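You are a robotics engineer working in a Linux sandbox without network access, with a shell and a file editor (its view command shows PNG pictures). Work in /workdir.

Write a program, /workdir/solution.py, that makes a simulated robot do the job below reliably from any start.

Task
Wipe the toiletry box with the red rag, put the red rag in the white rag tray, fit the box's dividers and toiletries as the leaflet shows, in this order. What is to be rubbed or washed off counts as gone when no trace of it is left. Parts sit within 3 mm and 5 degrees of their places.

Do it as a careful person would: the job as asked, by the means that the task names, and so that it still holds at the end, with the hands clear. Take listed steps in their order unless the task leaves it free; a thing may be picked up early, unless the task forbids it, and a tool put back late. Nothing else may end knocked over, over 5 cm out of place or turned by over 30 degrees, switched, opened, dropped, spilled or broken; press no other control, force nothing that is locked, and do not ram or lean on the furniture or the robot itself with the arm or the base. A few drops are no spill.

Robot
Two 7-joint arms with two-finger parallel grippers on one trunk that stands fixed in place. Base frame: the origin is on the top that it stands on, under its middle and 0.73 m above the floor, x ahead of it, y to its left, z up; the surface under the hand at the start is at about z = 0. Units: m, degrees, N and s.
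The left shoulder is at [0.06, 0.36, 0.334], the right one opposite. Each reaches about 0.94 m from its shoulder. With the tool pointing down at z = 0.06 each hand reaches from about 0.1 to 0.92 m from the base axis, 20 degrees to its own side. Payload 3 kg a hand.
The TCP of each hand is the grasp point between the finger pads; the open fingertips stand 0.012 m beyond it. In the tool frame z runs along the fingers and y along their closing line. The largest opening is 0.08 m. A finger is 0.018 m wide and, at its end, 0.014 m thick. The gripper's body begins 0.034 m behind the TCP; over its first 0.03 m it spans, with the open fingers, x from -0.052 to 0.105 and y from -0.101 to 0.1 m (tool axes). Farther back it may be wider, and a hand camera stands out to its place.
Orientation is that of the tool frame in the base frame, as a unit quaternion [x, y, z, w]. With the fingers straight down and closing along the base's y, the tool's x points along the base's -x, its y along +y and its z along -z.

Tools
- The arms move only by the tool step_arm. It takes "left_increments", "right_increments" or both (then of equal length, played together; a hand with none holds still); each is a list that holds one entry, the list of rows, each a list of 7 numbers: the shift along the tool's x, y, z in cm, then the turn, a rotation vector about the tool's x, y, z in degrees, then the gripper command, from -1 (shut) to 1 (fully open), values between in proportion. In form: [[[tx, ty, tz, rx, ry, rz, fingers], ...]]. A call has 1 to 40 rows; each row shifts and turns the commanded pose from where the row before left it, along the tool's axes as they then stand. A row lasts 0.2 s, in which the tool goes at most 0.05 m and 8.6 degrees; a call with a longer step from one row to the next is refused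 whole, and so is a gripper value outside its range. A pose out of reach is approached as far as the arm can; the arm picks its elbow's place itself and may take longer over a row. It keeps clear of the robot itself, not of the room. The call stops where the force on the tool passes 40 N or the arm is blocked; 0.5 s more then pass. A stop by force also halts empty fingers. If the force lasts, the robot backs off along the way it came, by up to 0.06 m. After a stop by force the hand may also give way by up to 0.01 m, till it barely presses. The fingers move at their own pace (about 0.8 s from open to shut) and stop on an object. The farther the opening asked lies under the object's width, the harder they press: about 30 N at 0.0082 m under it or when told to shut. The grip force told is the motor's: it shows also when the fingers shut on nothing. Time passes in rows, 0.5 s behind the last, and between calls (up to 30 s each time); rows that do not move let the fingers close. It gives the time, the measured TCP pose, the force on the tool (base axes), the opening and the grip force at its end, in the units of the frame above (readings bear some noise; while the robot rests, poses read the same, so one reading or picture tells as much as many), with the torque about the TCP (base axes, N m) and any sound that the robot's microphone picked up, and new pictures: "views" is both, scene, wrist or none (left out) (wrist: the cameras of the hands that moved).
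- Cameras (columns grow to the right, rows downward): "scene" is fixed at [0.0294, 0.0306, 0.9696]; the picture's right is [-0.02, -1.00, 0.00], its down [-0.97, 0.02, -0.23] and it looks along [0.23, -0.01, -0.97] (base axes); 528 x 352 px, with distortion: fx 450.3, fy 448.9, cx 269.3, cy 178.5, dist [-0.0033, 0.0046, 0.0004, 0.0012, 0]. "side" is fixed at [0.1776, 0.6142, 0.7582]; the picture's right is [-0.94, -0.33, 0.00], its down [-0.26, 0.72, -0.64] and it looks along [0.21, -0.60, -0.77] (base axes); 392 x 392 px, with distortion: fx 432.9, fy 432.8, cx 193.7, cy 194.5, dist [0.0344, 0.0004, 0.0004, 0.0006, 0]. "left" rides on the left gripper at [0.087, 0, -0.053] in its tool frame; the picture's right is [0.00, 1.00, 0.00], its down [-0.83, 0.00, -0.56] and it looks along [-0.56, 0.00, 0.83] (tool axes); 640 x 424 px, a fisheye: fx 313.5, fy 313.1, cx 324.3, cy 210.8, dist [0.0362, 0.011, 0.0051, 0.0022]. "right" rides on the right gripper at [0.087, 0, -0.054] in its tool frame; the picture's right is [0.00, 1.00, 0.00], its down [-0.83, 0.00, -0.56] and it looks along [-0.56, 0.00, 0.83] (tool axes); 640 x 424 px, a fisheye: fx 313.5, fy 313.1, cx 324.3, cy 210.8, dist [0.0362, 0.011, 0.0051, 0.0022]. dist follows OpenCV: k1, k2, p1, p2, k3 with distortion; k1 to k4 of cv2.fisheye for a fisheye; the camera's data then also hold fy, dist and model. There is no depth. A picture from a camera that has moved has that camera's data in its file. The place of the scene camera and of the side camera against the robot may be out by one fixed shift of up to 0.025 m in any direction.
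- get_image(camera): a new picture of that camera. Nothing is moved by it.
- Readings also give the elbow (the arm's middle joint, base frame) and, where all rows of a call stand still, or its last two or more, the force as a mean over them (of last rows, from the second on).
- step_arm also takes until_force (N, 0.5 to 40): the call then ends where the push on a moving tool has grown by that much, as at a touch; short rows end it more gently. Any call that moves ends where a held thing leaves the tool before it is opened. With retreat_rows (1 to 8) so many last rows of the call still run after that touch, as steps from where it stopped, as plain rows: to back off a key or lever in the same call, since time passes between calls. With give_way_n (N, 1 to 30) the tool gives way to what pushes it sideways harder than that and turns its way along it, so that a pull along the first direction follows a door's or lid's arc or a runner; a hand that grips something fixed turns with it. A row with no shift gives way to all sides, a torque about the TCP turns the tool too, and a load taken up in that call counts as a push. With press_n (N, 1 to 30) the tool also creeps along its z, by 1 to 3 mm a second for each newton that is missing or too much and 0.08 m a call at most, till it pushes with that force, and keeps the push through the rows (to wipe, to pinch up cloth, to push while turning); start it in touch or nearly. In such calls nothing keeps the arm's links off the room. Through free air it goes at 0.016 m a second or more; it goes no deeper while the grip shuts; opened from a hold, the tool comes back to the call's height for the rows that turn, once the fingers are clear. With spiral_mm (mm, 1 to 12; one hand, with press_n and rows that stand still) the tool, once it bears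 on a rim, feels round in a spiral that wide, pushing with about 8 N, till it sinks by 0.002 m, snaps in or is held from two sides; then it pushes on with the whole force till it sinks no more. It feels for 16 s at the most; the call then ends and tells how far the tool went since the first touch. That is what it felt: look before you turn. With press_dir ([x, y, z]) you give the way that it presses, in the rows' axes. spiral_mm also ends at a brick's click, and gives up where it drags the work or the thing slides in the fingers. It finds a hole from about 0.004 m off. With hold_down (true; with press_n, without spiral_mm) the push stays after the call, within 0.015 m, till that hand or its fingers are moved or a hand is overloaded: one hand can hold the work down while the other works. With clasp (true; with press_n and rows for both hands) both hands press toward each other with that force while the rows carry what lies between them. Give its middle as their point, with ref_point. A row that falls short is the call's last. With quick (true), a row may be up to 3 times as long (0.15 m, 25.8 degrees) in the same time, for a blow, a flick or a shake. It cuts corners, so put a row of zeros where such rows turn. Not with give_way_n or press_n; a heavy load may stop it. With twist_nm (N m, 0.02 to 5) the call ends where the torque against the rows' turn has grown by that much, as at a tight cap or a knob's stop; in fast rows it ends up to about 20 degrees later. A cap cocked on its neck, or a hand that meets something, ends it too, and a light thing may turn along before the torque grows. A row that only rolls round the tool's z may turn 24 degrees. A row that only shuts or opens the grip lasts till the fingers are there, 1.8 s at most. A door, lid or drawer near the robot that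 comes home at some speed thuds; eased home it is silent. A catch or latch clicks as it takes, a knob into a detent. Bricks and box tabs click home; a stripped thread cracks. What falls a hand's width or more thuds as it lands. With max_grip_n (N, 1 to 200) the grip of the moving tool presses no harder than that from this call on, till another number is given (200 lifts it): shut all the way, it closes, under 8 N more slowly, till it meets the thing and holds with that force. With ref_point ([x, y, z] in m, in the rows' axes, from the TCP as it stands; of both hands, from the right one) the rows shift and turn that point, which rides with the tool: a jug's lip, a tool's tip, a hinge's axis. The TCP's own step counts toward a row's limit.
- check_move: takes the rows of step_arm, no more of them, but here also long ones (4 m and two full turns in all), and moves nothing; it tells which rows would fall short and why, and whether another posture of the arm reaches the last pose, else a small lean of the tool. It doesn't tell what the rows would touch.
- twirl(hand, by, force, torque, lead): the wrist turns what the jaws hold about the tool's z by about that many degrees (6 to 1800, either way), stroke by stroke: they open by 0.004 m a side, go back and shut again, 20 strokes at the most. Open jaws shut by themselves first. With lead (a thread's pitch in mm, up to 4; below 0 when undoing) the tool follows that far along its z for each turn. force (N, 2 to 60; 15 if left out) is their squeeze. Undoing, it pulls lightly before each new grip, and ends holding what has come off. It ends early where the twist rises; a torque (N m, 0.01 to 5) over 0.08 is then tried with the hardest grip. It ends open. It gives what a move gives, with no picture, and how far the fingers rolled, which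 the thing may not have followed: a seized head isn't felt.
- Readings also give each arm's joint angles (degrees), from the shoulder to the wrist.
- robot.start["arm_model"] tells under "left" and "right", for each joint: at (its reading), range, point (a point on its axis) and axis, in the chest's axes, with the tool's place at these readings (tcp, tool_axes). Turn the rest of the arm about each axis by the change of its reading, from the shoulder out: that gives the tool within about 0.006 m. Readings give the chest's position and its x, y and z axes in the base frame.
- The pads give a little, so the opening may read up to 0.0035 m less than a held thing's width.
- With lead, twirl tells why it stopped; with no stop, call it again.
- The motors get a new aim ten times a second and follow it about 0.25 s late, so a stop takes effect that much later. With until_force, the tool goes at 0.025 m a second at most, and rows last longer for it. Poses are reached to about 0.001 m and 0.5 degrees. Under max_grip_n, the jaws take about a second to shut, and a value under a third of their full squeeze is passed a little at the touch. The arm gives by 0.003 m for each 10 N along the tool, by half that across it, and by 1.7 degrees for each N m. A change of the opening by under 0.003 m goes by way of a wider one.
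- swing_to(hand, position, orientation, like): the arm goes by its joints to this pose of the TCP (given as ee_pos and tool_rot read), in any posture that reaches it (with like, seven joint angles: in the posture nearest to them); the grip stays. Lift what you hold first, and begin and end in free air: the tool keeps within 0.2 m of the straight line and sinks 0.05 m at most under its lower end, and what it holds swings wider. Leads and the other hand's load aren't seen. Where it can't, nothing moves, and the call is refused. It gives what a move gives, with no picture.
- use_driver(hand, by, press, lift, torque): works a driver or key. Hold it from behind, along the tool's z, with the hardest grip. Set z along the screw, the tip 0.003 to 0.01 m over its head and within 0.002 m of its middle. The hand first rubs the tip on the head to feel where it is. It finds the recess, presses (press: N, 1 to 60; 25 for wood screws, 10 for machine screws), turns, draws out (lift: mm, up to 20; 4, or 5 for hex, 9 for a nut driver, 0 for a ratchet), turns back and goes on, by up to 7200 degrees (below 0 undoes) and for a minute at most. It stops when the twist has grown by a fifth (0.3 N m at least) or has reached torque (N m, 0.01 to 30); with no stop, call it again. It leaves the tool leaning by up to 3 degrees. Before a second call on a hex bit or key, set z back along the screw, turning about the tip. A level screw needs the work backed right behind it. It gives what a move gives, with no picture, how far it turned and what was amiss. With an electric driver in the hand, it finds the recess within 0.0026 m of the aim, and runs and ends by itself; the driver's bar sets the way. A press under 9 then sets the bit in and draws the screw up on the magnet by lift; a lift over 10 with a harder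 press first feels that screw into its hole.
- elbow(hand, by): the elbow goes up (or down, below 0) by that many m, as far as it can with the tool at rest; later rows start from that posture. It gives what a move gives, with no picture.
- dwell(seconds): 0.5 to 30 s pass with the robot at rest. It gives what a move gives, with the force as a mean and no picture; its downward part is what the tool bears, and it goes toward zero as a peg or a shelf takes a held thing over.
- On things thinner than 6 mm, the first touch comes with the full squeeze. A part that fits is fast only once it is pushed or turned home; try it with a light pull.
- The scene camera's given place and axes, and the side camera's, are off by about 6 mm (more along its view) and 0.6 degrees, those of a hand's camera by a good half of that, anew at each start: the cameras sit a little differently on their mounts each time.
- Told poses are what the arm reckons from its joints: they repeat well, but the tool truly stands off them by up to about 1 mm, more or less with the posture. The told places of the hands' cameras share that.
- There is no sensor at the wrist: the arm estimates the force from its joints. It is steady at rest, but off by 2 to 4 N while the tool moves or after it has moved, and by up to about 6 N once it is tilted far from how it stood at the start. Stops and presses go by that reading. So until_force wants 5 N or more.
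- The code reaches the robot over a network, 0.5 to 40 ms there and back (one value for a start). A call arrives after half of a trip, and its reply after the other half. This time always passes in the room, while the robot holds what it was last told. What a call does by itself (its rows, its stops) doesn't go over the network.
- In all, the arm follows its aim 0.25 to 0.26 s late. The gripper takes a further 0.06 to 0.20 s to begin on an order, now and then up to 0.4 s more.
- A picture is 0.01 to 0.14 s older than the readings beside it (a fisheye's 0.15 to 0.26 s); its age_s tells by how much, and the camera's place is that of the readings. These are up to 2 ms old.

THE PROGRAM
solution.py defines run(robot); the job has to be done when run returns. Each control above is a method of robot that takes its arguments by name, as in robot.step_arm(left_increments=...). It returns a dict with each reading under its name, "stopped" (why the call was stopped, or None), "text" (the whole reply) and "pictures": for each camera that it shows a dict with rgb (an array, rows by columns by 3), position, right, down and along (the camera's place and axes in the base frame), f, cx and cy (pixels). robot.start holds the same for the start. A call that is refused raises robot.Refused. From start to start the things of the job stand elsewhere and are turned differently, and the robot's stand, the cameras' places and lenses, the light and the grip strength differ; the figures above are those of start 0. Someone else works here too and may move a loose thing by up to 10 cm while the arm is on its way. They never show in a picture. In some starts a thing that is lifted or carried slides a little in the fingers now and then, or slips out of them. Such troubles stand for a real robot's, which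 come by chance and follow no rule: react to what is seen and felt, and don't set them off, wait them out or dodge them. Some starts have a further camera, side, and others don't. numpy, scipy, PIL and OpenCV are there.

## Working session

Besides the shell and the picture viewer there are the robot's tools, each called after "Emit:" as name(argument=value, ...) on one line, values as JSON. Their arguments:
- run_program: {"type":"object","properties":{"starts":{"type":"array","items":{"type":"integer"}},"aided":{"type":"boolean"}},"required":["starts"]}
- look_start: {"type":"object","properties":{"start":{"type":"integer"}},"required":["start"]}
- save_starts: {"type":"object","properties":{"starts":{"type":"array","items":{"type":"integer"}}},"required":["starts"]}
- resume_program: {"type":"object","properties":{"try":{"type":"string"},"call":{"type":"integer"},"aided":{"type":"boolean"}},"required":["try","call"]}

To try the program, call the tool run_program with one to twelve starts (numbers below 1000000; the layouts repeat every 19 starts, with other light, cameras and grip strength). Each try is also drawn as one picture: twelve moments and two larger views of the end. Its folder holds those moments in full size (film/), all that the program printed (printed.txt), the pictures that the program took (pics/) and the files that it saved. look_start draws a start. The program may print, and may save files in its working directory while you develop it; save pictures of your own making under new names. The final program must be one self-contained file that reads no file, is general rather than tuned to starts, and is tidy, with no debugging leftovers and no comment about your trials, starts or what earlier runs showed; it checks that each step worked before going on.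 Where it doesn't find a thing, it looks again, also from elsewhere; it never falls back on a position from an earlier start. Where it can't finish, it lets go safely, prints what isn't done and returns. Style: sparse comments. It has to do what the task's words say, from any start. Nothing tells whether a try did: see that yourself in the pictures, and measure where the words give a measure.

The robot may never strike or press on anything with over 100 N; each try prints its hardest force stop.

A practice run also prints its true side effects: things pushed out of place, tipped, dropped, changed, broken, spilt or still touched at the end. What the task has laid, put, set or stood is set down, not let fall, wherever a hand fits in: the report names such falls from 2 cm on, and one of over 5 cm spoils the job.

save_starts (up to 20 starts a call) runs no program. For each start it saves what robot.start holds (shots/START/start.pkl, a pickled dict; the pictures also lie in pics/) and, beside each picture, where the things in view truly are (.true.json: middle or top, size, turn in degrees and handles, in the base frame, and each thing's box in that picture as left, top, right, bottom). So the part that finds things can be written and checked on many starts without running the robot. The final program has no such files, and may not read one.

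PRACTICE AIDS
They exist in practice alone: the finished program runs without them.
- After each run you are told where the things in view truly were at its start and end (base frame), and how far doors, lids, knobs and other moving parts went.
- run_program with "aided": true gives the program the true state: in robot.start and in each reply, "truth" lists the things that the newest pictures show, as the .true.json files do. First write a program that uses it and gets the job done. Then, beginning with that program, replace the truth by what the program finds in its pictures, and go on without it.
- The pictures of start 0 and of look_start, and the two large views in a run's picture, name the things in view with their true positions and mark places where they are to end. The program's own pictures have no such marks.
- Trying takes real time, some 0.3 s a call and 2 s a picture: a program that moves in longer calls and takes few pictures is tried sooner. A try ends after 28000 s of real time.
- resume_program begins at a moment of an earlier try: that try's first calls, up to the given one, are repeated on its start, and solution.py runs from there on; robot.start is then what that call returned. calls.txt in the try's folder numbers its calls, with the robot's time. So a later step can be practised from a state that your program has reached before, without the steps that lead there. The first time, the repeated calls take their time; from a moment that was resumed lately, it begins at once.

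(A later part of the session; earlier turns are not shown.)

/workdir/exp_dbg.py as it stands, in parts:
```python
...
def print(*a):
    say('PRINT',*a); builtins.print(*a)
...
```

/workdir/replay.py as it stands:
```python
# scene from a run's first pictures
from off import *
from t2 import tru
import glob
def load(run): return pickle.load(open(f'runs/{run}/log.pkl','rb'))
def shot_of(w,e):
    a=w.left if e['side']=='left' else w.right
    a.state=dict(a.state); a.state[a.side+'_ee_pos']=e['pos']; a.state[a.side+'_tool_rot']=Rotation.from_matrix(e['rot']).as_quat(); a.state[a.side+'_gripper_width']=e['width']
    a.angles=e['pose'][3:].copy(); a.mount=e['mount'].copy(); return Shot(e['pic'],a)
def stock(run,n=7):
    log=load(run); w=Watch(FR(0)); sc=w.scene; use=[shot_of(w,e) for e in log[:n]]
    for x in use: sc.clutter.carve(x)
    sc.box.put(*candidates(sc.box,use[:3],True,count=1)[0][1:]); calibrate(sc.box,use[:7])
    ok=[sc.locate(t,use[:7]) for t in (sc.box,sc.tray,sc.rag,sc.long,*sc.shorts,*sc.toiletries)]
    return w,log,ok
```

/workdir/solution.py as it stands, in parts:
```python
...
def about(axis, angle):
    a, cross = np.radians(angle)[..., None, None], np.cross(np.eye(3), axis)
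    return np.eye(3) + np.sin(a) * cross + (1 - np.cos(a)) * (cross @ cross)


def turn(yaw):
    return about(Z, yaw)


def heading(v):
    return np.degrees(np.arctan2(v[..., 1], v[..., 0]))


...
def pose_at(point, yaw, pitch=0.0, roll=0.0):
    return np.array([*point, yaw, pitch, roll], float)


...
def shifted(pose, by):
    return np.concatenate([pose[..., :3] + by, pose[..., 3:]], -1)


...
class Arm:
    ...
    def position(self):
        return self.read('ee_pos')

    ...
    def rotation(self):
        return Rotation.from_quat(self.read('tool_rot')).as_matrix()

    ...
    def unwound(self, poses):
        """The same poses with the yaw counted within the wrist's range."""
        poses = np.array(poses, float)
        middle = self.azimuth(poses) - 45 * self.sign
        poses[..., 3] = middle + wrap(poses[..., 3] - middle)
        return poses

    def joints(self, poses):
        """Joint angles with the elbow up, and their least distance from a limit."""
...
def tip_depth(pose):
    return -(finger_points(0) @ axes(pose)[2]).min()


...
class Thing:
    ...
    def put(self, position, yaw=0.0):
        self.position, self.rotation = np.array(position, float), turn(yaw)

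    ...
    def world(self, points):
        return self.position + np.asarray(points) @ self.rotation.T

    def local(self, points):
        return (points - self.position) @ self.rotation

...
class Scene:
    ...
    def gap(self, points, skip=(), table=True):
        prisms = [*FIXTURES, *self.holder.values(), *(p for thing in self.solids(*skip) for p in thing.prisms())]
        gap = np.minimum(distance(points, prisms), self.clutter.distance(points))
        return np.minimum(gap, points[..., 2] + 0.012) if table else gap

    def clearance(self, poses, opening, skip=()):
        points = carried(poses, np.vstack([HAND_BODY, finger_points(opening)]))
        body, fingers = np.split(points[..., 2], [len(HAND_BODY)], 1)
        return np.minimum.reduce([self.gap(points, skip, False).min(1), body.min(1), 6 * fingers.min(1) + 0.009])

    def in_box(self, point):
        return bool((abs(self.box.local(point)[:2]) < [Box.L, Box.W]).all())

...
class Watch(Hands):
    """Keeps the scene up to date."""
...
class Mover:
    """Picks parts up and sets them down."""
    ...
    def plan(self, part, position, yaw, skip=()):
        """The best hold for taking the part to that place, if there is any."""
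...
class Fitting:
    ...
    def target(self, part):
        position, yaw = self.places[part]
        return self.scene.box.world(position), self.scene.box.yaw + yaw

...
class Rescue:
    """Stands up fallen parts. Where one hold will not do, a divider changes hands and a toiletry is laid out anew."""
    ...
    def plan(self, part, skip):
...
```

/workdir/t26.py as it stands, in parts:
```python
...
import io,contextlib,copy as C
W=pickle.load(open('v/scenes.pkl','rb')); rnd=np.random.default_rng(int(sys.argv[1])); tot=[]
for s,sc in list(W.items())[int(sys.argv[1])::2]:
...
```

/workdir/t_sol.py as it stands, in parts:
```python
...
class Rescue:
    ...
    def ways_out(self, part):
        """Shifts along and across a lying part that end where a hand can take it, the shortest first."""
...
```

```bash
cd /workdir; cat src/l_fit.py; sed -n 1,300p src/e_things.py
```

```text
class Fitting:
    # From the leaflet: each part's place and turn in the box's frame.
    SLOTS = [([Box.SLOT_X, 0, Box.FLOOR], 90), ([-Box.SLOT_X, 0, Box.FLOOR], 90), ([0, 0, Box.FLOOR], 0)]
    CELLS = [([0, -0.033, Box.FLOOR], 0), ([0.0702, 0.033, Box.FLOOR], 0), ([-0.0702, 0.033, Box.FLOOR], 0)]

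    def __init__(self, watch, mover):
        self.watch, self.mover, self.scene = watch, mover, watch.scene
        self.places = dict(zip(self.scene.parts, self.SLOTS + self.CELLS))

    def target(self, part):
        position, yaw = self.places[part]
        return self.scene.box.world(position), self.scene.box.yaw + yaw

    def place(self, part):
        """The part's place, turned the way nearest to how the part stands."""
        box, (position, yaw) = self.scene.box, self.places[part]
        now = part.yaw - box.yaw
        return box.world(position), box.rotation @ turn(now + wrap(yaw - now, part.symmetry) * (not part.is_round))

    def sight(self, arm, error):
        """Measures the box from close by, and checks that a held divider has kept its seat."""
        part, shot = arm.load, self.watch.snap(arm)
        if isinstance(part, Divider) and not self.mover.seat.update(shot):
            part.slides += 1
            self.mover.put_away(arm)
            raise Trouble(f'the {part.name} slid in the fingers')
        return self.scene.confirm(self.scene.box, [shot], 0.5, error)

    def bring(self, arm):
        """Takes the load to just above its place."""
        watch, part, box = self.watch, arm.load, self.scene.box
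        for tries in range(4):
            self.mover.carry(arm, *self.target(part), 0.15 - part.drop)
            if self.sight(arm, 0.006):
                aside = -0.003 * box.rotation[:, 1] * isinstance(part, Divider)
                if watch.lower(arm, shifted(pose_for(arm, *self.place(part)), Z * 0.085 + aside)) > 0.004:
                    raise Trouble(f'the {part.name} met something on its way down')
                # From this close the load may hide too much of the box.
                if self.sight(arm, 0.0015) or tries >= 2:
                    return
            watch.find(arm, box)
        raise Trouble('the box is not where it was')

    def feel_in(self, arm, sweep):
        """Sweeps the lower end of the tilted divider into its slot, and then the other end.

        The sweeps go by position: a steady push on one end would turn the divider in the fingers.
        """
        watch, part = self.watch, arm.load
        position, rotation = self.place(part)
        # At the tall wall there is no room for a lower end, which leans outward.
        upper_end = self.scene.box.rotation[:, 1] if part.is_short else arm.position - part.position
        sign = -np.sign(rotation[:, 0] @ upper_end) or 1

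        def pose(*millimetres):
            along, first_up, second_up, first_aside, second_aside = np.array([*millimetres, 0, 0][:5]) / 1000
            slope = sign * np.array([first_aside - second_aside, second_up - first_up]) / (2 * part.reach)
            shift = [sign * along, (first_aside + second_aside) / 2, Box.RIM - Box.FLOOR + (first_up + second_up) / 2]
            return pose_for(arm, position + rotation @ shift, rotation @ Rotation.from_euler('zy', slope).as_matrix())

        def search(start, end, shares):
            wave = sweep * np.sin(np.arange(1, 37) * np.pi / 6) * np.minimum(1, np.arange(35, -1, -1) / 8)
            watch.run(arm, *[pose(*p, *np.multiply(shares, w)) for p, w in zip(np.linspace(start, end, 36), wave)])

        watch.run(arm, pose(2 * part.is_short, 6, 14), step=0.01)
        watch.run(arm, pose(-1.5, 3, 11), step=0.002)
        search([-1.5, 2, 10], [-1.5, -4.5, 4], [1, 0])
        along = -1 if part.is_short else 1.2
        if not part.is_short:
            search([-1.5, -4.5, 4], [along, -5.5, 3], [0.7, 0])
        search([along, -5.5, 2], [1.5 * along, -7, -5], [0, 1])
        watch.run(arm, pose(along, -11, -11), step=0.002, until_force=10)
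        self.sight(arm, 0.0015)
        return pose(along, *[1000 * (part.drop - part.height)] * 2)

    def slide_down(self, arm, goal):
        """Slides the divider down its slots, and rocks it where it sticks."""
        for _ in range(3):
            if self.watch.lower(arm, goal, 12) < 0.008:
                return True
            self.sight(arm, 0.0015)
            k = np.arange(1, 25)[:, None]
            waves = np.sin(k * [0.55, 1.15, 0, 0, 0.8, 0]) * np.minimum(1, (24 - k) / 4)
            self.watch.run(arm, *at_height(goal + waves * [0.0012, 0.0012, 0, 0, 1.2, 0], arm.position[2]),
                           press_n=7, press_dir=arm.downward)
        return False

    def push_home(self, arm, part):
        """Presses on the divider with the shut fingers, and tells how far it then stands above the rim."""
        flush = pose_at(self.target(part)[0] + Z * (part.height + tip_depth(arm.pose)), *arm.angles)
        arm.set_fingers(0)
        self.watch.run(arm, shifted(flush, Z * (0.012 + part.drop)), step=0.01)
        for force in (10, 20):
            self.watch.run(arm, shifted(flush, -Z * 0.008), step=0.002, until_force=force)
            proud = arm.position[2] - flush[2]
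            if proud < 0.0015:
                break
        self.watch.run(arm, shifted(flush, Z * 0.035), step=0.02)
        return proud

    def insert(self, arm):
        part = arm.load
        self.bring(arm)
        part.tries += 1
        if not self.slide_down(arm, self.feel_in(arm, min(1.5 + part.tries, 4.5))):
            self.mover.put_away(arm)
            raise Trouble(f'the {part.name} did not go into its slots')
        part.put(self.target(part)[0] + Z * part.drop, part.yaw)
        self.mover.let_go(arm)
        proud = self.push_home(arm, part)
        position, part.rotation = self.place(part)
        part.position = position + Z * max(proud, 0)
        if proud < -0.003:
            self.watch.dropped = part
        if not -0.003 <= proud < 0.002:
            raise Trouble(f'the {part.name} is not home')
        self.note_fitted(part)

    def note_fitted(self, part):
        box = self.scene.box
        self.scene.fitted[part] = box.local(part.position), box.rotation.T @ part.rotation

    def error(self, part):
        """How far a part is off its place, as a share of what is allowed."""
        position, rotation = self.place(part)
        turned = abs(wrap(part.yaw - heading(rotation[:, 0])))
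        return max(np.linalg.norm((part.position - position)[:2]) / 0.003, turned / 5)

    def inspect(self, arm, part):
        """Measures a toiletry against the box, both in the same picture."""
        scene, yaw = self.scene, arm.angles[0]
        for turned in (0, 90, -90):
            shot = self.watch.view(arm, part.position, yaw + turned)
            if not scene.locate(scene.box, [shot], 0.15):
                self.watch.search(scene.box)
            elif scene.locate(part, [shot], 0.03):
                break
        else:
            self.watch.find(arm, part)
        if self.error(part) > 5 or not part.upright:
            scene.fitted.pop(part, None)
            raise Trouble(f'the {part.name} does not stand in its cell')
        self.note_fitted(part)

    def adjust(self, part, hold=None):
        """Shifts a toiletry by what it is off, where possible with the very hold that set it down."""
        watch, mover = self.watch, self.mover
        for tries in range(6):
            self.inspect(hold.arm if hold else watch.active or watch.left, part)
            if self.error(part) < 0.5 + 0.07 * tries:
                return
            if not hold or np.linalg.norm((hold.pose[:3] - part.position)[:2]) > 0.01:
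                hold = mover.clear_way(lambda skip: mover.plan(part, *self.target(part), skip), part)
            position, rotation = self.place(part)
            goal = hold.arm.unwound(moved(hold.pose, part.place, (np.r_[position[:2], part.position[2]], rotation)))
            if not (mover.hover(part, hold) and self.scene.confirm(part, [watch.snap(hold.arm)])):
                hold = None
                continue
            mover.grasp(part, hold)
            watch.run(hold.arm, shifted(hold.pose, Z * 0.004), shifted(goal, Z * 0.004), step=0.002)
            mover.set_down(hold.arm, goal)
            self.note_fitted(part)
            hold = hold._replace(pose=goal)
        raise Trouble(f'the {part.name} is not quite in its place')

    def fit(self, part):
        if part in self.scene.fitted:
            return self.adjust(part)
        arm = self.watch.holder()
        if arm and arm.load is not part:
            self.mover.put_away(arm)
        arm = self.watch.holder() or self.mover.pick(part, lambda skip: self.mover.plan(part, *self.target(part), skip))
        if isinstance(part, Divider):
            return self.insert(arm)
        self.bring(arm)
        pose = pose_for(arm, *self.place(part))
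        self.mover.set_down(arm, pose)
        self.note_fitted(part)
        self.adjust(part, self.mover.hold._replace(pose=pose))

def line(a, b, count):
    return np.array(a, float) + np.outer((np.arange(count) + 0.5) / count, np.subtract(b, a))


def ring(radius, count=24):
    a = np.linspace(0, 2 * np.pi, count, endpoint=False)
    return radius * np.stack([np.cos(a), np.sin(a), 0 * a], -1)


def frame_of(half_x, half_y, pitch=0.003):
    return shell([-half_x, -half_y], [half_x, half_y], pitch)


def edge(a, b, inward, count, channel='grey'):
    """Samples of a straight edge: points, tangents, ways to the bright side, channel."""
    return line(a, b, count), np.tile(unit(np.subtract(b, a)), (count, 1)), np.tile(inward, (count, 1)), channel


def cylinder_outline(eye, radius, low, high, channel, ends=(True, True)):
    out = ring(1, 36)
    facing = out @ eye > radius
    edges = []
    for wanted, height, arc in zip(ends, (low, high), (facing == (eye[2] > low), facing != (eye[2] > high))):
        if wanted:
            edges.append((out[arc] * radius + Z * height, np.cross(Z, out[arc]), -out[arc], channel))
    away = np.hypot(*eye[:2])
    if away > 2 * radius:
        for side in (-1, 1):
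            n = turn(side * np.degrees(np.arccos(radius / away))) @ [*eye[:2] / away, 0]
            edges.append(edge(n * radius + Z * low, n * radius + Z * high, -n, int((high - low) / 0.0025), channel))
    return edges


def border(eye, radius, height, inward, channel):
    """The near half of a line that runs round a cylinder."""
    out = ring(1, 36)
    out = out[out @ unit(eye * [1, 1, 0]) > 0.35]
    return out * radius + Z * height, np.cross(Z, out), np.tile(inward, (len(out), 1)), channel


def block_outline(eye, low, high, channel, margin=0.003):
    ends, edges = np.array([low, high]), []
    for along, a, b in ((0, 1, 2), (1, 2, 0), (2, 0, 1)):
        for i, j in product((0, 1), repeat=2):
            corner, inward = np.zeros(3), np.zeros(3)
            corner[[a, b]], inward[[a, b]] = (ends[i, a], ends[j, b]), (1 - 2 * i, 1 - 2 * j)
            facing = (eye - corner) * inward < 0
            first, last = (corner + np.eye(3)[along] * (ends[k, along] + margin * (1 - 2 * k)) for k in (0, 1))
            if facing[a] != facing[b]:
                edges.append(edge(first, last, unit(inward), int(2.4 * np.sqrt(1000 * (last - first).max())), channel))
    return edges


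def hoops(radius, *heights):
    return np.vstack([ring(radius, 6) + Z * height for height in heights])


def column(half, low, high):
    return [-half, -half, low], [half, half, high]


# The pose is the hand's, in the frame of the thing.
Grip = namedtuple('Grip', 'pose width merit')


class Thing:
    """A rigid thing with its origin under its middle.

    Blocks are (low corner, high corner); holds are (twist, height, offset toward the camera, width, merit).
    """
    PITCHES, PITCH_COST = (0, 10, -10, 20, -20, 32, 44, 58, 72), 0.08
    # How far it may come to hang lower if it slides in the fingers.
    SAG = 0.035
    is_round = in_holder = False
    foot = drop = 0.0
    yaws = [0]
    least_score = 0.5
    symmetry = 15
    # Turns about its middle that its colours do not tell apart.
    lookalikes = [np.eye(3)]

    def __init__(self, name):
        self.name, self.position, self.rotation = name, None, np.eye(3)

    def put(self, position, yaw=0.0):
        self.position, self.rotation = np.array(position, float), turn(yaw)

    @property
    def place(self):
        return self.position, self.rotation

    @property
    def yaw(self):
        return heading(self.rotation[:, 0])

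    @property
    def upright(self):
        return bool(self.rotation[2, 2] > 0.995)

    @property
    def middle(self):
        return Z * self.blocks[-1][1][2] / 2

    @property
    def top(self):
        return self.world(self.surface)[:, 2].max()

    @cached_property
    def surface(self):
        if self.is_round:
            return np.vstack([tube(high[0], low[2], high[2], 0.01) for low, high in self.blocks])
        return np.vstack([shell(low, high, 0.01) for low, high in self.blocks])

    def world(self, points):
        return self.position + np.asarray(points) @ self.rotation.T

    def local(self, points):
        return (points - self.position) @ self.rotation

    def prisms(self):
        if not self.upright:
            centre, (a, b), yaw = cv2.minAreaRect(np.float32(self.world(self.surface)[:, :2]))
            return [prism(centre, yaw, a / 2, b / 2, self.top)]
        parts = []
        for low, high in np.array(self.blocks):
            half, top = (high - low) / 2, self.position[2] + high[2]
            size = (0, 0, top, half[0]) if self.is_round else (half[0], half[1], top)
            parts.append(prism(self.world((low + high) / 2), self.yaw, *size))
        return parts

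    def with_room(self, grips):
        """Those of the grips that keep the hand's body off the thing."""
        return [g for g in grips if solid_gap((self.surface - g.pose[:3]) @ axes(g.pose), HAND_PARTS).min() > 0.001]

    @cached_property
    def grips(self):
        """The ways to take it where it stands."""
        own = [prism([0, 0], 0, *((0, 0, high[2], high[0]) if self.is_round else high)) for _, high in self.blocks]
        grips = [Grip(pose_at(turn(twist) @ [-offset, 0, height], twist, pitch), width,
                      merit - self.PITCH_COST * abs(pitch - 8) - 0.6 * max(pitch - 44, 0))
                 for twist, height, offset, width, merit in self.holds for pitch in self.PITCHES]
        return [g for g in grips if distance(carried(g.pose, HAND_BODY), own).min() > 0.0015]

    @cached_property
    def odd_grips(self):
        """The ways to take it from any side."""
        return self.with_room([Grip(pose_at(Z * height, 0, pitch), self.width, -60 * abs(height - 0.55 * self.height))
                               for height in np.linspace(0.014, self.holds[0][1], 6)
                               for pitch in np.outer((1, -1), (10, 25, 40, 48, 65, 90, 110, 132)).flat])

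    def fallen_grips(self):
        return self.odd_grips

    def marks(self, eye):
        """Spots that tell one end from the other: bright ones, dark ones, their channel and their surface's normal."""
        return []

    def turned(self, poses):
        """The poses, each in all the turns about the upright axis that leave the thing's shape the same."""
        return np.stack([moved(poses, OWN_FRAME, (0 * Z, turn(k))) for k in range(0, 360, self.symmetry)], 1)

    def hides(self, points, eye):
        blocks, start = np.array(self.blocks), self.local(points)[:, None]
        ray = self.local(eye) - start
        ray = np.where(abs(ray) < 1e-9, 1e-9, ray)
        a, b = (blocks[:, 0] + 2e-4 - start) / ray, (blocks[:, 1] - 2e-4 - start) / ray
        enter, leave = np.minimum(a, b).max(-1), np.maximum(a, b).min(-1)
        return ((enter < leave) & (leave > 0) & (enter < 1)).any(1)


class Box(Thing):
    """x runs along the box and +y points at its tall wall."""
    L, W, INNER_L, INNER_W, SLOT_END = 0.115, 0.075, 0.103, 0.063, 0.066
    FLOOR, RIM, TALL, SLOT_X, SLOT_HALF = 0.006, 0.05, 0.08, 0.03435, 0.0036
    blocks = [([-L, -W, 0], [L, -INNER_W, RIM]), ([-L, INNER_W, 0], [L, W, RIM]), ([-L, SLOT_END, 0], [L, W, TALL]),
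              ([-L, -W, 0], [-INNER_L, W, RIM]), ([INNER_L, -W, 0], [L, W, RIM])]
    yaws = range(0, 360, 3)
    symmetry = 360
    least_score = 0.35

    def pattern(self):
        low_rim = frame_of(0.109, 0.069)
        beside = np.vstack([frame_of(0.123, 0.083), frame_of(0.095, 0.055)])
        return [('plywood', self.RIM, low_rim[low_rim[:, 1] < 0.055], 0.7),
                ('plywood', self.RIM, beside[beside[:, 1] < 0.04], -0.6),
                ('plywood', self.TALL, line([-0.113, 0.0705], [0.113, 0.0705], 70), 0.3),
                ('plywood', self.TALL, line([-0.113, 0.083], [0.113, 0.083], 70), -0.2)]

    def edges(self, eye, fine):
        L, W, l, w, wall, rim, tall = self.L, self.W, self.INNER_L, self.INNER_W, self.SLOT_END, self.RIM, self.TALL
        floor, slot, half = self.FLOOR, self.SLOT_X, self.SLOT_HALF
        edges = [edge([-L, -W, rim], [L, -W, rim], Y, 36), edge([-L, W, tall], [L, W, tall], -Y, 30),
                 edge([-L, wall, tall], [L, wall, tall], Y, 30)]
        edges += [edge([s * L, -W, rim], [s * L, w, rim], -s * X, 24) for s in (-1, 1)]
        for a, b in ((0.003 - l, -slot - 0.006), (0.006 - slot, slot - 0.006), (slot + 0.006, l - 0.003)):
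            edges.append(edge([a, -w, rim], [b, -w, rim], -Y, 8))
            if fine:
                edges.append(edge([a, wall, rim], [b, wall, rim], -Y, 6))
                edges += [edge([a, s * w, floor], [b, s * w, floor], -s * Y, 4) for s in (-1, 1)]
        for s, t in ((-1, -1), (-1, 1), (1, -1), (1, 1)):
            edges.append(edge([s * l, t * 0.006, rim], [s * l, t * 0.06, rim], s * X, 8))
            if fine:
                edges.append(edge([s * l, t * 0.007, floor], [s * l, t * 0.06, floor], -s * X, 4))
                if t * (eye[1] - t * half) > -0.004:
                    edges.append(edge([s * l, t * half, floor + 0.004], [s * l, t * half, rim - 0.003], t * Y, 5))
                for u in (-1, 1):
                    x = t * slot + u * half
                    if u * (eye[0] - x) > -0.004:
                        edges.append(edge([x, s * w, floor + 0.004], [x, s * w, rim - 0.003], u * X, 5))
        return edges


class Divider(Thing):
    HEIGHT, HALF = 0.044, 0.003
    in_holder, foot = True, 0.008
    yaws = range(0, 180, 3)
    least_score = 0.3
    symmetry = 180
    width, height = 2 * HALF, HEIGHT
    PITCHES, PITCH_COST, SAG = Thing.PITCHES[:7], 0.3, 0.07
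    lookalikes = [np.eye(3), about(X, 180)]
    holds = [(0, height, offset, 0.006, merit - 400 * abs(offset))
             for height, merit in ((0.029, 0), (0.033, -4), (0.038, -14), (0.042, -25))
             for offset in (0, 0.014, -0.014, 0.03, -0.03)]

    def __init__(self, name, length):
        super().__init__(name)
        self.reach, self.is_short = length / 2, length < 0.17
        self.tries = self.slides = 0
        self.drop = 0.0 if self.is_short else 0.01
        self.blocks = [([-self.reach, -self.HALF, 0], [self.reach, self.HALF, self.HEIGHT])]
        self.notches = [(0, 0.033)] if self.is_short else [(-Box.SLOT_X, 0.011), (Box.SLOT_X, 0.011)]

    @property
    def stations(self):
        return np.linspace(-1, 1, 9) * (self.reach - 0.011)

    @cached_property
    def odd_grips(self):
        grips = [Grip(pose_at([x, 0, height], 0, pitch), self.width, -150 * abs(x))
                 for x, height, pitch in product(self.stations, (0.012, 0.032), (0, 25, -25, 45, 135, 180, 205))]
        grips += [Grip(pose_at([x, side * 0.004, self.HEIGHT / 2], 0, 0, -90 * side), self.HEIGHT, 0)
                  for x, side in product(self.stations, (-1, 1))]
        return self.with_room(grips)

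    def fallen_grips(self):
        """If it lies fairly flat, it can be taken by its long edges with the very fingertips."""
        grips = []
        for x in self.stations if abs(self.rotation[2, 1]) > 0.8 else []:
            section = self.world([[x, y, z] for y in (-self.HALF, self.HALF) for z in (0, self.HEIGHT)])
            lowest = section[:, 2].min() * (section[:, 2].min() > 0.004)
            for twist, pitch, under in product((0, 180), (0, 20, -20), (0.005, -0.0015 * (lowest > 0))):
                pose = pose_at(section.mean(0), self.yaw + twist, pitch)
                pose[2] = max(lowest - under, 0.0005) + tip_depth(pose)
                grips.append(Grip(moved(pose, self.place, OWN_FRAME), self.HEIGHT, 400 * under - 0.3 * abs(pitch)))
        return self.odd_grips + self.with_room(grips)

    def colours(self):
        def face(half_x, half_z, pitch):
            return np.insert(frame_of(self.reach + half_x, half_z, pitch), 1, 0, 1) + self.middle

        return [[(name, face(-0.006, 0.015, 0.018), 1), (name, face(0.007, 0.03, 0.02), -0.7),
                 (name, face(0.012, 0.01, 1), -0.3)] for name in ('plywood', 'shaded plywood')]

    def outline(self, eye):
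        if abs(self.rotation[2, 2]) < 0.96:
            return block_outline(eye, *self.blocks[0], 'any')
        r, h, z = self.reach, self.HALF, self.HEIGHT * (self.rotation[2, 2] > 0)
        return [e for s in (-1, 1) for e in (edge([0.002 - r, s * h, z], [r - 0.002, s * h, z], -s * Y, 32),
                                             edge([s * r, -h / 2, z], [s * r, h / 2, z], -s * X, 6))]

    def marks(self, eye):
        side, marks = np.sign(eye[1]), []
        for x, z in self.notches:
            end = np.sign(z - self.HEIGHT / 2)
            face = line([x, side * self.HALF, z - 0.008], [x, side * self.HALF, z + 0.008], 8)
            mouth = line([x, -0.002, z + 0.011 * end], [x, 0.002, z + 0.011 * end], 8)
            marks += [(np.vstack([notch + 0.008 * X, notch - 0.008 * X]), notch, 'grey', normal)
                      for notch, normal in ((face, side * Y), (mouth, end * Z))]
        return marks

    def pattern(self):
        def strip(a, b, y=0.0):
            return line([a, y], [b, y], int((b - a) / 0.002))

        top, r = self.foot + self.HEIGHT, self.reach
        return [('plywood', top, strip(-r, r), 0.6),
                ('plywood', top, np.vstack([strip(-r, 0.02 - r), strip(r - 0.02, r)]), 0.4),
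                ('plywood', top, np.vstack([strip(-r, r, 0.01), strip(-r, r, -0.01)]), -0.7),
                ('plywood', top, np.vstack([strip(-r - 0.025, -r - 0.004), strip(r + 0.004, r + 0.025)]), -0.8)]

    def edges(self, eye, fine):
        r, h, top = self.reach, self.HALF, self.HEIGHT
        # From close by, the hand's shadow can make it darker than what lies behind it.
        close = eye[2] < top + 0.14
        sense, edges = 'any' if close else 'grey', []
        for s in (-1, 1):
            edges += [edge([s * 0.006, t * h, top], [s * (r - 0.002), t * h, top], -t * Y, 16, sense) for t in (-1, 1)]
            edges.append(edge([s * r, -h / 2, top], [s * r, h / 2, top], -s * X, 4, sense))
```

```bash
cd /workdir; cat t12.py | head -60; cat > t27.py <<'E'
from t12 import *
W=pickle.load(open('v/scenes.pkl','rb')); rnd=np.random.default_rng(int(sys.argv[1])); tot=[]
for s,sc in list(W.items())[int(sys.argv[1])::2][:4]:
    w=Watch(FR(s)); w.scene=sc; f=Fitting(w,None); out=[]; m=Mover(w); R=Rescue(w,m)
    sc.rag.cells=sc.rag.cells-sc.rag.position+sc.tray.position
    for p in sc.parts:
        a=p.position.copy(); b=f.target(p)[0]; div=isinstance(p,Divider)
        for _ in range(200):
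            c=a+(b-a)*rnd.uniform(0,1)+np.r_[rnd.normal(size=2)*.05,0]; c[2]=p.width/2
            p.rotation=turn(rnd.uniform(0,360))@about(X if div else Y,90); p.position=c-p.rotation@p.middle
            if sc.gap(p.world(p.surface),[p],False).min()>0.002 and not sc.in_box(c): break
        if not R.plan(p,()):
            print(s,p.name,np.round(c*1e3),'box',np.round(sc.box.position*1e3),round(sc.box.yaw),'local',np.round(sc.box.local(c)*1e3))
            for way,length,across in R.ways_out(p):
                middle=p.world(p.middle)
                behind = middle + way * (((p.world(p.surface) - middle) @ way).min() - 0.02)
                poses = np.array([pose_at(behind, heading(way) + twist, pitch) for twist in range(0, 360, 180 if across else 90) for pitch in (0, 15, -15, 30, -30)])
                poses[:, 2] = [max(p.top / 2 - 0.006, 0.0012) + tip_depth(pose) for pose in poses]
                print('  way',np.round(way,2),length,across,'z',poses[0,2])
                for by in (0,length):
                    print('    clear',np.round(1e3*sc.clearance(shifted(poses,way*by),0.024*across,[p]*bool(by))))
                    for arm in w.arms: print('    marg',np.round(arm.joints(arm.unwound(shifted(poses,way*by)))[1]))
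                break
        p.put(*f.target(p)); sc.fitted[p]=None
E
cat src/*.py > solution.py; time python t27.py 0
```

```text
from replay import *
def setpose(a,pose):
    a.state=dict(a.state); a.state[a.side+'_ee_pos']=pose[:3].copy(); a.state[a.side+'_tool_rot']=Rotation.from_matrix(axes(pose)).as_quat(); a.angles=pose[3:].copy()
def setw(a,wd): a.state=dict(a.state); a.state[a.side+'_gripper_width']=wd
def goto(a,pose):
    if a.load:
        p,r=(a.load.position-a.position)@a.rotation,a.rotation.T@a.load.rotation
    setpose(a,pose)
    if a.load: a.load.position,a.load.rotation=a.position+a.rotation@p,a.rotation@r
def emulate(w,part,verbose=True):
    m=Mover(w); R=Rescue(w,m); t=time.time()
    for a in w.arms: a.load=None; setpose(a,w.PARK[a.side])
    for _ in range(4):
        a=w.holder()
        if not a:
            t=time.time(); hold=R.plan(part,())
            if not hold: print('  NO PLAN %.1fs'%(time.time()-t)); return False
            a=hold.arm; print('  plan %.1fs'%(time.time()-t),a.side,'grip',hold.grip.pose.round(3),hold.grip.width,'hand',hold.pose.round(3),'regrips',regrips(part,hold.grip.pose))
            setpose(a,hold.pose); a.load=part; setw(a,hold.grip.width)
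        held=own_pose(a); t=time.time()
        if not regrips(part,held):
            ps=m.room_on_table(a,np.eye(3)); print('  room %.1fs'%(time.time()-t),len(ps),ps[0].round(2) if len(ps) else ''); a.load=None
            return len(ps)>0
        if any(partners(part,held,a.width)):
            done=False
            for g in islice(partners(part,held,a.width),0,12,2):
                ms=R.meetings(a,g)
                if ms:
                    goto(a,a.unwound(ms[0])); b=w.other(a); setpose(b,b.unwound(moved(g.pose,OWN_FRAME,part.place))); setw(b,g.width)
                    print('  meet %.1fs'%(time.time()-t),'giver',a.pose.round(2),'taker',b.pose.round(2),'grip',g.pose.round(3),g.width,'gap %.3f'%hand_gap(a.pose,a.width+.02,b.pose,g.width+.02))
                    a.load,b.load=None,part; done=True; break
            if not done: print('  NO MEETING %.1fs'%(time.time()-t)); return False
        else:
            up=held_side(held); ps=m.room_on_table(a,np.array([Z,np.cross(up,Z),up]),pose_at(Z*part.holds[0][1],heading(-up),-48))
            print('  lay %.1fs'%(time.time()-t),len(ps),ps[0].round(2) if len(ps) else '')
            if not len(ps): return False
            goto(a,ps[0]); a.load=None
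    print('  LOOP')
if __name__=='__main__':
  for run,name,i in (('021_start19','long divider',28),('021_start24','lotion bottle',42)):
    w,log,ok=stock(run); sc=w.scene
    for e in log[7:]: sc.clutter.carve(shot_of(w,e))
    shots=[shot_of(w,e) for e in log[i:i+3]]
    for t in (sc.box,*sc.parts):
        if t.name in log[i]['belief']: t.position,t.rotation=log[i]['belief'][t.name]
    sc.rag.cells=sc.rag.cells-sc.rag.position+sc.tray.position
    part=[p for p in sc.parts if p.name==name][0]; part.foot=0; c=log[i]['pos']*[1,1,0]
    part.position=c
    t=time.time(); print(sc.locate_fallen(part,shots,c),part.world(part.middle),np.degrees(np.arccos(part.rotation[2,2])),time.time()-t)
    pickle.dump(sc,open(f'v/{run}.pkl','wb'))
    emulate(w,part)
3 first short divider [267. -38.   3.] box [268.  56.   0.] -92 local [95.  2.  3.]
  way [-0.93  0.37  0.  ] 0.08 False z 0.0132
    clear [-14. -11. -17.  -9. -16. -14. -13. -17. -12.  -6. -13. -17. -13. -16.  -6. -14. -17. -13.  -6. -12.]
    marg [ 15.   5.  20.   4.  20.  15.  20.  11.  20.  20.  15.  20.   5.  20. -30. -16.  11. -37.  20. -44.]
    marg [   3.   11.   20.   20.   20.   -4. -105.    8. -145.   10.    3.   20.  -26.   20.  -46.    3.   20.    1.   20.  -30.]
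    clear [-20. -15. -18. -11. -18.  -8. -12.  -9. -22.  -6. -20. -18. -15. -18. -11.  -8.  -9. -12.  -6. -17.]
    marg [  8.   5.  20.   0.  20.   8.  20.   8.  20.  11.   8.  20.  -5.  20. -41. -21.   8. -44.  11. -51.]
    marg [  0.  12.  16.  20.  20.   0. -25.  14. -51.  15.   0.  16. -34.  20. -49.   0.  20. -25.  20. -51.]
3 toner bottle [386. -39.  18.] box [268.  56.   0.] -92 local [ 91. 121.  17.]
  way [-0.54 -0.84  0.  ] 0.04 False z 0.0235
    clear [ -1.  -3.  -4.  -4.   2.  -4.  -1.  -4.  -1.  -6.  -1.  -4.  -3.   2. -12.  -1.  -1.  -1.  -4. -16.]
    marg [ 13.  20.  19.  20.  20.  13.  20.  -9.  20. -35.  11.  19. -22.  20. -37.  13.  -9.  20. -35.  20.]
    marg [  8. -29.  12. -28.  13.  19.  20.  -5.  20. -26.  19.  20.  -1.  20. -28.  19.  20.  20.  20.  20.]
    clear [-4. -3. -4. -8. -3. -3. 15. -4. 21. -6. -4. -4. -3. -3. -8.  4. -4. 14. -5.  1.]
    marg [ 14.  20.  18.  20.  20.  14.  20.  -2.  20. -33.   6.  18. -24.  20. -37.  14.  -2.  20. -33.  20.]
    marg [  8. -49.  12. -33.  13.  14.  20. -10.  20. -31.  14.  20.  -2.  20. -33.  14.  19.  20.  20.  20.]
5 second short divider [401.  28.   3.] box [366. 134.   0.] 21 local [  -6. -112.    3.]
5 long divider [ 463. -160.    3.] box [366. 134.   0.] 21 local [ -17. -309.    3.]
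5 lotion bottle [ 491. -158.   19.] box [366. 134.   0.] 21 local [  10. -318.   19.]
5 toner bottle [375.  20.  18.] box [366. 134.   0.] 21 local [ -33. -110.   18.]
  way [-0.98 -0.2   0.  ] 0.08 False z 0.0235
    clear [-12.   2. -34. -10. -51. -12. -17.  -8. -23. -11.   8.   3.   2.  -4. -12. -12.  -8. -17. -11. -23.]
    marg [  16.   10.   20.   19.   20.   16.   20.    7.   20.   12.   16.   20.    9.   20.  -27.  -21.  -74.   -6. -117.   -1.]
    marg [ 20.   7.  20.  12.  20. -14.  15. -33.  20. -40.  20.  20.   7.  20. -17.  20.  20.  15.  20.  20.]
    clear [-15.  -9. -14.  -6. -14.  -2.  17. -18.  20. -17. -15. -14.  -9. -14.  -6.   6.  -6.  17. -16.  -8.]
    marg [  11.   11.   20.   20.   20.   11.   20.    3.   20.   -6.   11.   20.   -6.   20.  -35.  -14.  -83.    0. -128.    4.]
    marg [ 14.   6.  20.   8.  20. -19.  10. -39.  20. -46.  14.  20.   6.  20. -31.  14.  20.  10.  20.  20.]
8 first short divider [248. -97.   3.] box [307.  -8.  -0.] 180 local [58. 89.  3.]
8 second short divider [ 345. -131.    3.] box [307.  -8.  -0.] 180 local [-39. 123.   3.]
  way [0.21 0.98 0.  ] 0.19 False z 0.0132
    clear [-19. -17. -19. -19. -19. -19. -19. -19. -19. -18. -19. -19. -17. -19. -19. -19. -19. -19. -18. -19.]
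    marg [-18. -47.  -8. -93.  -5.  20.  19.  20.  20.  20.  20.  20.  13.  20.  14.  20.  20.  19.  20.  -8.]
    marg [ -9.  14.  -3.  20.  -7.  -9. -12.  14. -18.  20. -22.  -3. -61.  -7. -62.  -9.  14. -49.  20. -64.]
    clear [ -2.  -5.  -3.  -6. -18.  -4.  -3.  -5.  -4.  -5.  -3.  -4.  -5.  -5.  -6.  -4.  -5.  -3.  -6.  -4.]
    marg [-21.   9. -41.  19. -48.  12.   6.  20.   6.  20.  12.  20.   9.  20.  19.  12.  20.   6.  20. -33.]
    marg [   8.   20.    3.   20.  -13.    8.   10.   20.   20.   20.  -12.  -91.    2. -134.    6.    8.   20.  -13.   20.  -40.]
8 long divider [337.  27.   3.] box [307.  -8.  -0.] 180 local [-30. -35.   3.]
  way [0.89 0.45 0.  ] 0.04 False z 0.0132
    clear [-3. -4. -6. -5. -6. -5. -6. -6. -6. -5. -3. -6. -4. -6. -5. -5. -6. -6. -5. -5.]
    marg [  5.  15. -31.  20. -45.   5. -20.  20. -46.  20.   5.  17.  15.  20.  20.   5.  20. -20.  20. -46.]
    marg [ -1.  20. -30.  20. -56.  -1.  19.   8.  20.   5.  -1.   2.  20. -16.  20. -18.   8. -51.   5. -56.]
    clear [-4. -5. -4. -4. -5. -2. -5. -4. -6. -6. -4. -4. -5. -5. -6. -2. -4. -6. -5. -6.]
    marg [  4.  16. -30.  20. -44.   5. -20.  18. -46.  18.   5.  16.  16.  20.  20.   5.  20. -20.  20. -46.]
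    marg [  2.  20. -19.  20. -52.   2.  20.   9.  20.  13.   2.   3.  20. -16.  20. -14.   9. -46.  13. -52.]
real	1m17.089s
user	1m16.464s
sys	0m0.266s
```

```bash
cd /workdir; ls runs | tail -50; cat exp_dbg.py; cat exp_a.py
```

```text
019_start2
019_start3
019_start4
019_start5
019_start8
020_start19
020_start20
020_start21
020_start22
020_start23
020_start24
020_start25
020_start26
020_start27
020_start28
020_start29
020_start30
021_start19
021_start2
021_start22
021_start23
021_start24
021_start25
021_start27
021_start29
021_start30
021_start35
021_start4
021_start5
022_start1
022_start10
022_start12
022_start13
022_start14
022_start15
022_start8
022_start9
023_start36
023_start37
023_start38
023_start39
023_start41
023_start44
023_start45
023_start47
023_start50
023_start51
023_start52
023_start53
024_start44

import pickle, time, traceback, builtins
np.set_printoptions(suppress=True,linewidth=200,precision=2)
LOG=[]; TXT=[]
def say(*a):
    TXT.append(' '.join(str(x) for x in a))
def print(*a):
    say('PRINT',*a); builtins.print(*a)
def snap(self,arm):
    import sys
    r=self.robot.get_image(camera=arm.side); pic=r['pictures'][arm.side]
    f=sys._getframe(1); tag=f.f_code.co_name+'<'+f.f_back.f_code.co_name
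    sc=self.scene
    LOG.append(dict(name=len(LOG),tag=tag,side=arm.side,pic=pic,truth=r.get('truth'),pose=arm.pose,pos=arm.position,rot=arm.rotation,width=arm.width,mount=arm.mount.copy(),clock=arm.state['clock'],
        load=arm.load.name if arm.load else None,belief={t.name:(t.position.copy(),t.rotation.copy()) for t in sc.solids()}))
    say('t%.0f'%arm.state['clock'],'snap',len(LOG)-1,tag,arm.side,np.round(arm.pose[:3]*1e3,1),np.round(arm.pose[3:],1),'w%.1f'%(arm.width*1e3),
        'HELD '+arm.load.name+' '+cmp(arm.load) if isinstance(arm.load,Thing) else '')
    shot=Shot(pic,arm); self.scene.clutter.carve(shot); return shot
Hands.snap=snap
_play=Arm.play
def play(self,rows,**o):
    s=_play(self,rows,**o)
    snd=[l[:120] for l in self.state['text'].split('\n') if 'sound' in l or 'heard' in l or 'microph' in l]
    if s or o or snd: say('t%.0f'%self.state['clock'],'  play',self.side,len(rows),{k:v for k,v in o.items() if k!='press_dir'},np.round(self.position*1e3,1),'F',self.read('force'),'w%.1f'%(self.width*1e3),(s or '')[:90],*snd)
    return s
Arm.play=play
def can_follow(self,way):
    poses = between([self.pose, *way], 0.12, 30.0)
    try: reply = self.robot.check_move(**{f'{self.side}_increments': [self.rows(poses)]})
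    except self.robot.Refused as e:
        say('   check refused',e); return False
    if f'{self.side} hand would fall short' in reply['text']:
        say('   check',self.side,self.pose.round(2),way[-1].round(2),reply['text'][:260]); return False
    return True
Arm.can_follow=can_follow
def tr(name,near=None):
    c=[t for t in LOG[-1]['truth'] or [] if t['name'] in name and 'centre' in t]
    if near is not None: c.sort(key=lambda t:np.linalg.norm(np.array(t['centre'])-near))
    return c[0] if c else None
def cen(t): return t.world(Z*t.blocks[-1][1][2]/2 if not isinstance(t,Box) else Z*.04)
def cmp(t):
    o=tr(t.name,t.position)
    if o is None: return '-'
    return 'err %s yaw %.1f tilt %s/%.0f'%(np.round((cen(t)-o['centre'])*1e3,1),wrap(t.yaw-o['yaw'],t.symmetry if not t.is_round else 1e-9),o.get('tilt'),np.degrees(np.arccos(min(1,t.rotation[2,2]))))
def logged(cls,name,after=None):
    f=getattr(cls,name)
    def g(self,*a,**k):
        r=f(self,*a,**k); say('    ',name,*[getattr(x,'name','') for x in a],'->',r if isinstance(r,(bool,float,np.bool_,np.floating)) else '',after(self,*a) if after else ''); return r
    setattr(cls,name,g)
logged(Scene,'confirm',lambda s,t,*a:cmp(t)); logged(Scene,'locate',lambda s,t,*a:cmp(t) if isinstance(t,Thing) and t.position is not None and t is not s.tray else '')
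logged(Wiping,'dust_left'); logged(Wiping,'is_stowed'); logged(Fitting,'push_home'); logged(Fitting,'slide_down'); logged(Mover,'put_away'); logged(Mover,'set_aside'); logged(Watch,'look_around')
logged(Scene,'locate_fallen',lambda s,t,*a:cmp(t)+' at %s'%(t.world(t.middle)*1e3).round()); logged(Rescue,'take_over'); logged(Rescue,'lay_out'); logged(Watch,'examine')
_grasp=Mover.grasp
def grasp(self,part,hold):
    say('     grasp',part.name,hold.arm.side,(hold.pose[:3]*1e3).round(),hold.pose[3:].round(),'grip',(hold.grip.pose[:3]*1e3).round(),hold.grip.pose[3:].round(),'w',hold.grip.width)
    try: return _grasp(self,part,hold)
    finally: say('     width %.1f'%(hold.arm.width*1e3),'F',hold.arm.read('force'))
Mover.grasp=grasp
logged(Seat,'update',lambda s,shot:cmp(s.part)+' off %s'%((s.part.local(shot.tcp)-s.tcp)*1e3).round(1))
def off_place(self,arm,p):
    o=tr(p.name); b=tr('toiletry box'); pos=self.scene.box.local(p.position)-self.places[p][0]
    return 'seen off %s e%.2f'%((pos*1e3).round(1),self.error(p))+(' true off %s yaw %.1f'%(((np.array(o['centre'])-b['centre'])@turn(b['yaw'])-self.places[p][0])[:2]*1e3,wrap(o['yaw']-b['yaw'],90)) if o and b else '')
logged(Fitting,'inspect',off_place)
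_fit=Fitting.fit
def fit_(self,part):
    say('=====',part.name); return _fit(self,part)
Fitting.fit=fit_
_run=run
def run(robot):
    try: _run(robot)
    except Exception as e:
        say(traceback.format_exc()); builtins.print(repr(e))
    builtins.print('clock %.0f, %d pictures'%(max(e['clock'] for e in LOG),len(LOG)))
    pickle.dump(LOG,open('log.pkl','wb')); open('trace.txt','w').write('\n'.join(TXT)+'\n')
# practice harness: no wiping; lets go of some parts during their first carry to exercise the recovery
_init=Job.__init__
def init(self,robot):
    _init(self,robot); global RND,DROP,SKIP
    RND=np.random.default_rng(int(robot.start['pictures']['scene']['rgb'].sum())%100000)
    P=self.scene.parts; DROP={P[RND.integers(3)],P[3+RND.integers(3)]}; SKIP=set()
    if RND.random()<0.6: DROP.add(P[RND.integers(6)])
    self.steps=[self.steps[0]]+self.steps[3:9]
Job.__init__=init
_hrun=Hands.run
def hrun(self,arm,*way,**o):
    import sys
    if arm.load in DROP and sys._getframe(1).f_code.co_name=='reaches' and sys._getframe(3).f_code.co_name=='bring':
        DROP.discard(arm.load)
        poses=between([arm.pose,*way],0.025,7.0); k=int(RND.integers(3,min(16,len(poses)-2)))
        rows=arm.rows(poses[:k+2])
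        for r in rows[k-1:]: r[6]=min(1,(arm.width+0.014)/0.04-1)
        arm.play(rows); arm.resync(); arm.angles=arm.unwound(arm.pose)[3:]; arm.set_fingers(0)
        builtins.print('LET GO',arm.load.name,'t%.0f'%arm.state['clock'],np.round(arm.position*1e3)); say('LETGO',arm.load.name)
        return self.check_load(arm)
    return _hrun(self,arm,*way,**o)
Hands.run=hrun
def tidy(self):
    self.watch.find_dropped()
    for part in sorted(self.scene.parts, key=lambda p: not any(arm.load is p for arm in self.watch.arms)):
        if part.position is not None and not part.upright and part not in SKIP:
            say('=== stand up',part.name); self.stand_up(part); builtins.print('stood up',part.name,'t%.0f'%max(a.state['clock'] for a in self.watch.arms))
Rescue.tidy=tidy
def do(self):
    while self.steps:
        name,step=self.steps.pop(0)
        try:
            if not any(p.name in name for p in SKIP): self.attempt(step)
        except Failure as e:
            builtins.print('GAVE UP',name,e); say('GAVE UP',name,e); self.watch.dropped=None
            SKIP.update(p for p in self.scene.parts if not p.upright)
            if self.watch.holder(): return
            if any(isinstance(p,Divider) and p.is_short for p in SKIP): SKIP.add(self.scene.long)
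        for arm in self.watch.arms: arm.refused.clear()
Job.do=do
def attempt(self, step):
    seen=[]
    for _ in range(6):
        try:
            self.rescue.tidy()
            return step()
        except Trouble as trouble:
            print(f'Trying again: {trouble}'[:110])
            self.watch.back_off(); seen.append(str(trouble))
            if seen.count(str(trouble))>=3 or ('no room' in str(trouble) and seen.count(str(trouble))>=2): break
    raise Failure('too many tries')
Job.attempt=attempt
```

```bash
cd /workdir; (python t26.py 0 > v/t26_0.txt 2>&1 &) ; timeout 560 python t26.py 1 > v/t26_1.txt 2>&1; sleep 10; cat v/t26_0.txt v/t26_1.txt
```

```text
1 fir(318,-33):ok sec(289,-59):ok lon(331,-102):ok bal(157,-200):ok 21s lot(245,-181):ok ton(324,-206):ok
3 sec(432,33):ok lon(246,-240):ok bal(217,-100):ok lot(205,-191):ok ton(386,-39):Xn
5 fir(250,-35):ok sec(401,28):X lon(463,-160):XB bal(271,-43):ok lot(491,-158):X ton(375,20):Xn
8 bal(250,-227):ok lot(202,-243):ok ton(212,-181):ok
10 fir(240,32):XB sec(109,65):Xn lon(226,35):ok bal(170,-178):ok 37s lot(441,110):ok ton(432,-25):ok
13 fir(347,-19):Xn sec(309,-54):X lon(361,-100):ok bal(297,-53):X lot(410,-261):ok ton(472,-38):Xn
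16 fir(137,-101):Xn sec(211,-112):ok lon(234,-183):ok bal(226,-126):ok 17s lot(444,-226):ok ton(449,21):Xn
18 fir(264,33):Xn 17s sec(242,31):ok bal(186,-203):ok 15s lot(377,-189):ok ton(404,-74):ok
0.7209302325581395
2 fir(259,-115):XnB sec(212,-125):X lon(130,163):ok bal(370,-330):Xn lot(259,-87):Xn ton(427,-69):ok
4 fir(363,58):ok sec(148,3):X lon(351,-148):ok bal(355,112):Xn 30s lot(359,-51):ok ton(138,-159):ok
6 fir(159,-17):Xn sec(162,-56):X lon(171,-128):ok bal(251,-189):ok lot(388,138):Xn ton(161,-242):ok
9 fir(321,-120):XnB sec(306,-102):XB lon(107,-57):Xn bal(331,-39):ok 29s lot(510,-80):Xn 23s ton(358,-182):ok
11 fir(176,3):ok sec(166,-107):ok lon(170,23):ok bal(481,-201):ok lot(106,-230):Xn 28s ton(389,-260):ok
14 fir(390,-163):XB sec(82,-143):X bal(413,-137):XnB lot(175,-254):X ton(340,-60):ok
17 sec(96,111):X lon(289,-130):ok bal(413,-194):ok 15s lot(342,-39):ok ton(402,184):ok
0.65
```

```bash
cd /workdir; for r in 019_start5 021_start19 021_start24 023_start36 023_start44; do echo "== $r"; grep -n -B6 -A1 -m1 "left the tool" runs/$r/trace.txt | cut -c1-210; done
```

```text
== 019_start5
88-     locate lotion bottle   -> True err [-0.9 -0.2  0.7] yaw 0.0 tilt 0/0
89-t268 snap 20 pick<fit right [356.4 -93.3  81.4] [-0.5  0.   0. ] w23.7 
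90-     confirm second short divider  -> True err [-0.   0.1  1.4] yaw 0.4 tilt 0/0
91-t270   play right 1 {'until_force': 12} [357.7 -91.8  47.3] F [ 0.5  0.2 -0.2] w23.7 
92-t274 snap 21 grasp<pick right [357.5 -91.8  47.2] [-0.6  0.   0. ] w5.6 
93-t281 snap 22 sight<bring right [331.2 121.3 193.3] [111.    0.2   0.3] w5.5 HELD second short divider err [ 1.2 -1.2  9.5] yaw 0.1 tilt 0/0
94:t287   play right 27 {} [288.1 262.6 218.9] F [ 0.2  1.2 -0.2] w0.0 stopped in row 20 (right hand): the held thing left the tool; the commanded pose is now th heard: thud
95-t291   play right 3 {'until_force': 16, 'max_grip_n': 6} [239.9 269.7 111.5] F [0.1 0.6 0. ] w0.0 
== 021_start19
139-     confirm toner bottle   -> True err [-1.5 -0.9 -0. ] yaw 0.9 tilt 0/0
140-     locate toner bottle   -> True err [-1.5 -0.9 -0. ] yaw 0.9 tilt 0/0
141-t310 snap 26 pick<fit left [ 274.9 -209.5   82.1] [-186.7   10.     0. ] w24.1 
142-     confirm long divider  -> True err [-1.5 -1.   0.7] yaw 0.2 tilt 0/0
143-t312   play left 1 {'until_force': 12} [ 274.4 -209.8   46.6] F [-0.5 -1.8  1.1] w24.1 
144-t314 snap 27 grasp<pick left [ 274.4 -209.7   46.7] [-186.8   10.     0. ] w5.8 HELD long divider err [-1.5 -0.7  0.7] yaw 0.1 tilt 0/0
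145:t317   play left 15 {} [ 263.9 -161.3  161.9] F [-0.8  0.1  0.2] w0.0 stopped in row 8 (left hand): the held thing left the tool; the commanded pose is now the 
146-FELL long divider
== 021_start24
182-t476 snap 40 look_at<view left [ 484.5 -160.6  208.6] [75. 34.  0.] w58.9 
183-     confirm lotion bottle   -> True err [0.7 1.2 0. ] yaw 0.0 tilt 0/0
184-     locate lotion bottle   -> True err [0.7 1.2 0. ] yaw 0.0 tilt 0/0
185-t488 snap 41 pick<fit left [ 474.7 -201.2  139.8] [-180.   10.    0.] w55.9 
186-     confirm lotion bottle  -> True err [2.2 1.9 0.7] yaw 0.0 tilt 0/0
187-t491   play left 1 {'until_force': 12} [ 475.5 -200.3   78.1] F [ 0.2 -2.7  0.4] w55.9 
188:t500   play left 29 {} [ 468.5 -152.4  283.9] F [ 0.1 -1.2 -0.2] w0.0 stopped in row 12 (left hand): the held thing left the tool; the commanded pose is now the heard: thud
189-FELL lotion bottle
== 023_start36
158-     locate balm pot   -> True err [ 0.1 -0.   0.6] yaw 0.0 tilt 0/0
159-t414 snap 32 pick<fit right [ 456.6 -174.    98.8] [ 0. 10.  0.] w64.0 
160-     confirm balm pot  -> True err [ 0.6 -0.1 -0.2] yaw 0.0 tilt 0/0
161-     grasp balm pot right [ 458. -174.   64.] [ 0. 10.  0.] grip [ 0.  0. 64.] [ 0. 10.  0.] w 0.046
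162-t417   play right 1 {'until_force': 12} [ 457.3 -174.3   64.5] F [ 0.  -0.8  0.7] w64.0 
163-     width 44.5 F [ 0.2 -1.3  0.6]
164:t424   play right 22 {} [ 404.8 -113.3  179.8] F [ 0.2 -2.3 -0.3] w0.0 stopped in row 9 (right hand): the held thing left the tool; the commanded pose is now the
165-PRINT Trying again: the balm pot slipped out
== 023_start44
146-     confirm long divider  -> True err [-1.1 -0.6 -0.3] yaw -0.1 tilt 0/0
147-     grasp long divider right [ 281. -102.   46.] [-4. 10. -0.] grip [ 0.  0. 38.] [ 0. 10.  0.] w 0.006
148-t382   play right 1 {'until_force': 12} [ 280.7 -101.5   45.8] F [ 0.5 -0.1  3.3] w23.7 
149-t383 snap 34 grasp<grasp right [ 280.7 -101.5   45.7] [-4.1 10.  -0. ] w5.6 HELD long divider err [-1.1 -0.5 -0.3] yaw -0.3 tilt 0/0
150-     width 5.6 F [ 0.8 -0.4  3. ]
151-PRINT Trying again: the long divider slipped out
152:t386   play right 9 {} [ 281.4 -101.6   75.8] F [-0.9  0.5  1.5] w0.0 stopped in row 2 (right hand): the held thing left the tool; the commanded pose is now the
153-t394 snap 35 look_at<view left [269.5 -76.5 206.6] [-64.4  34.    0. ] w79.9 
```

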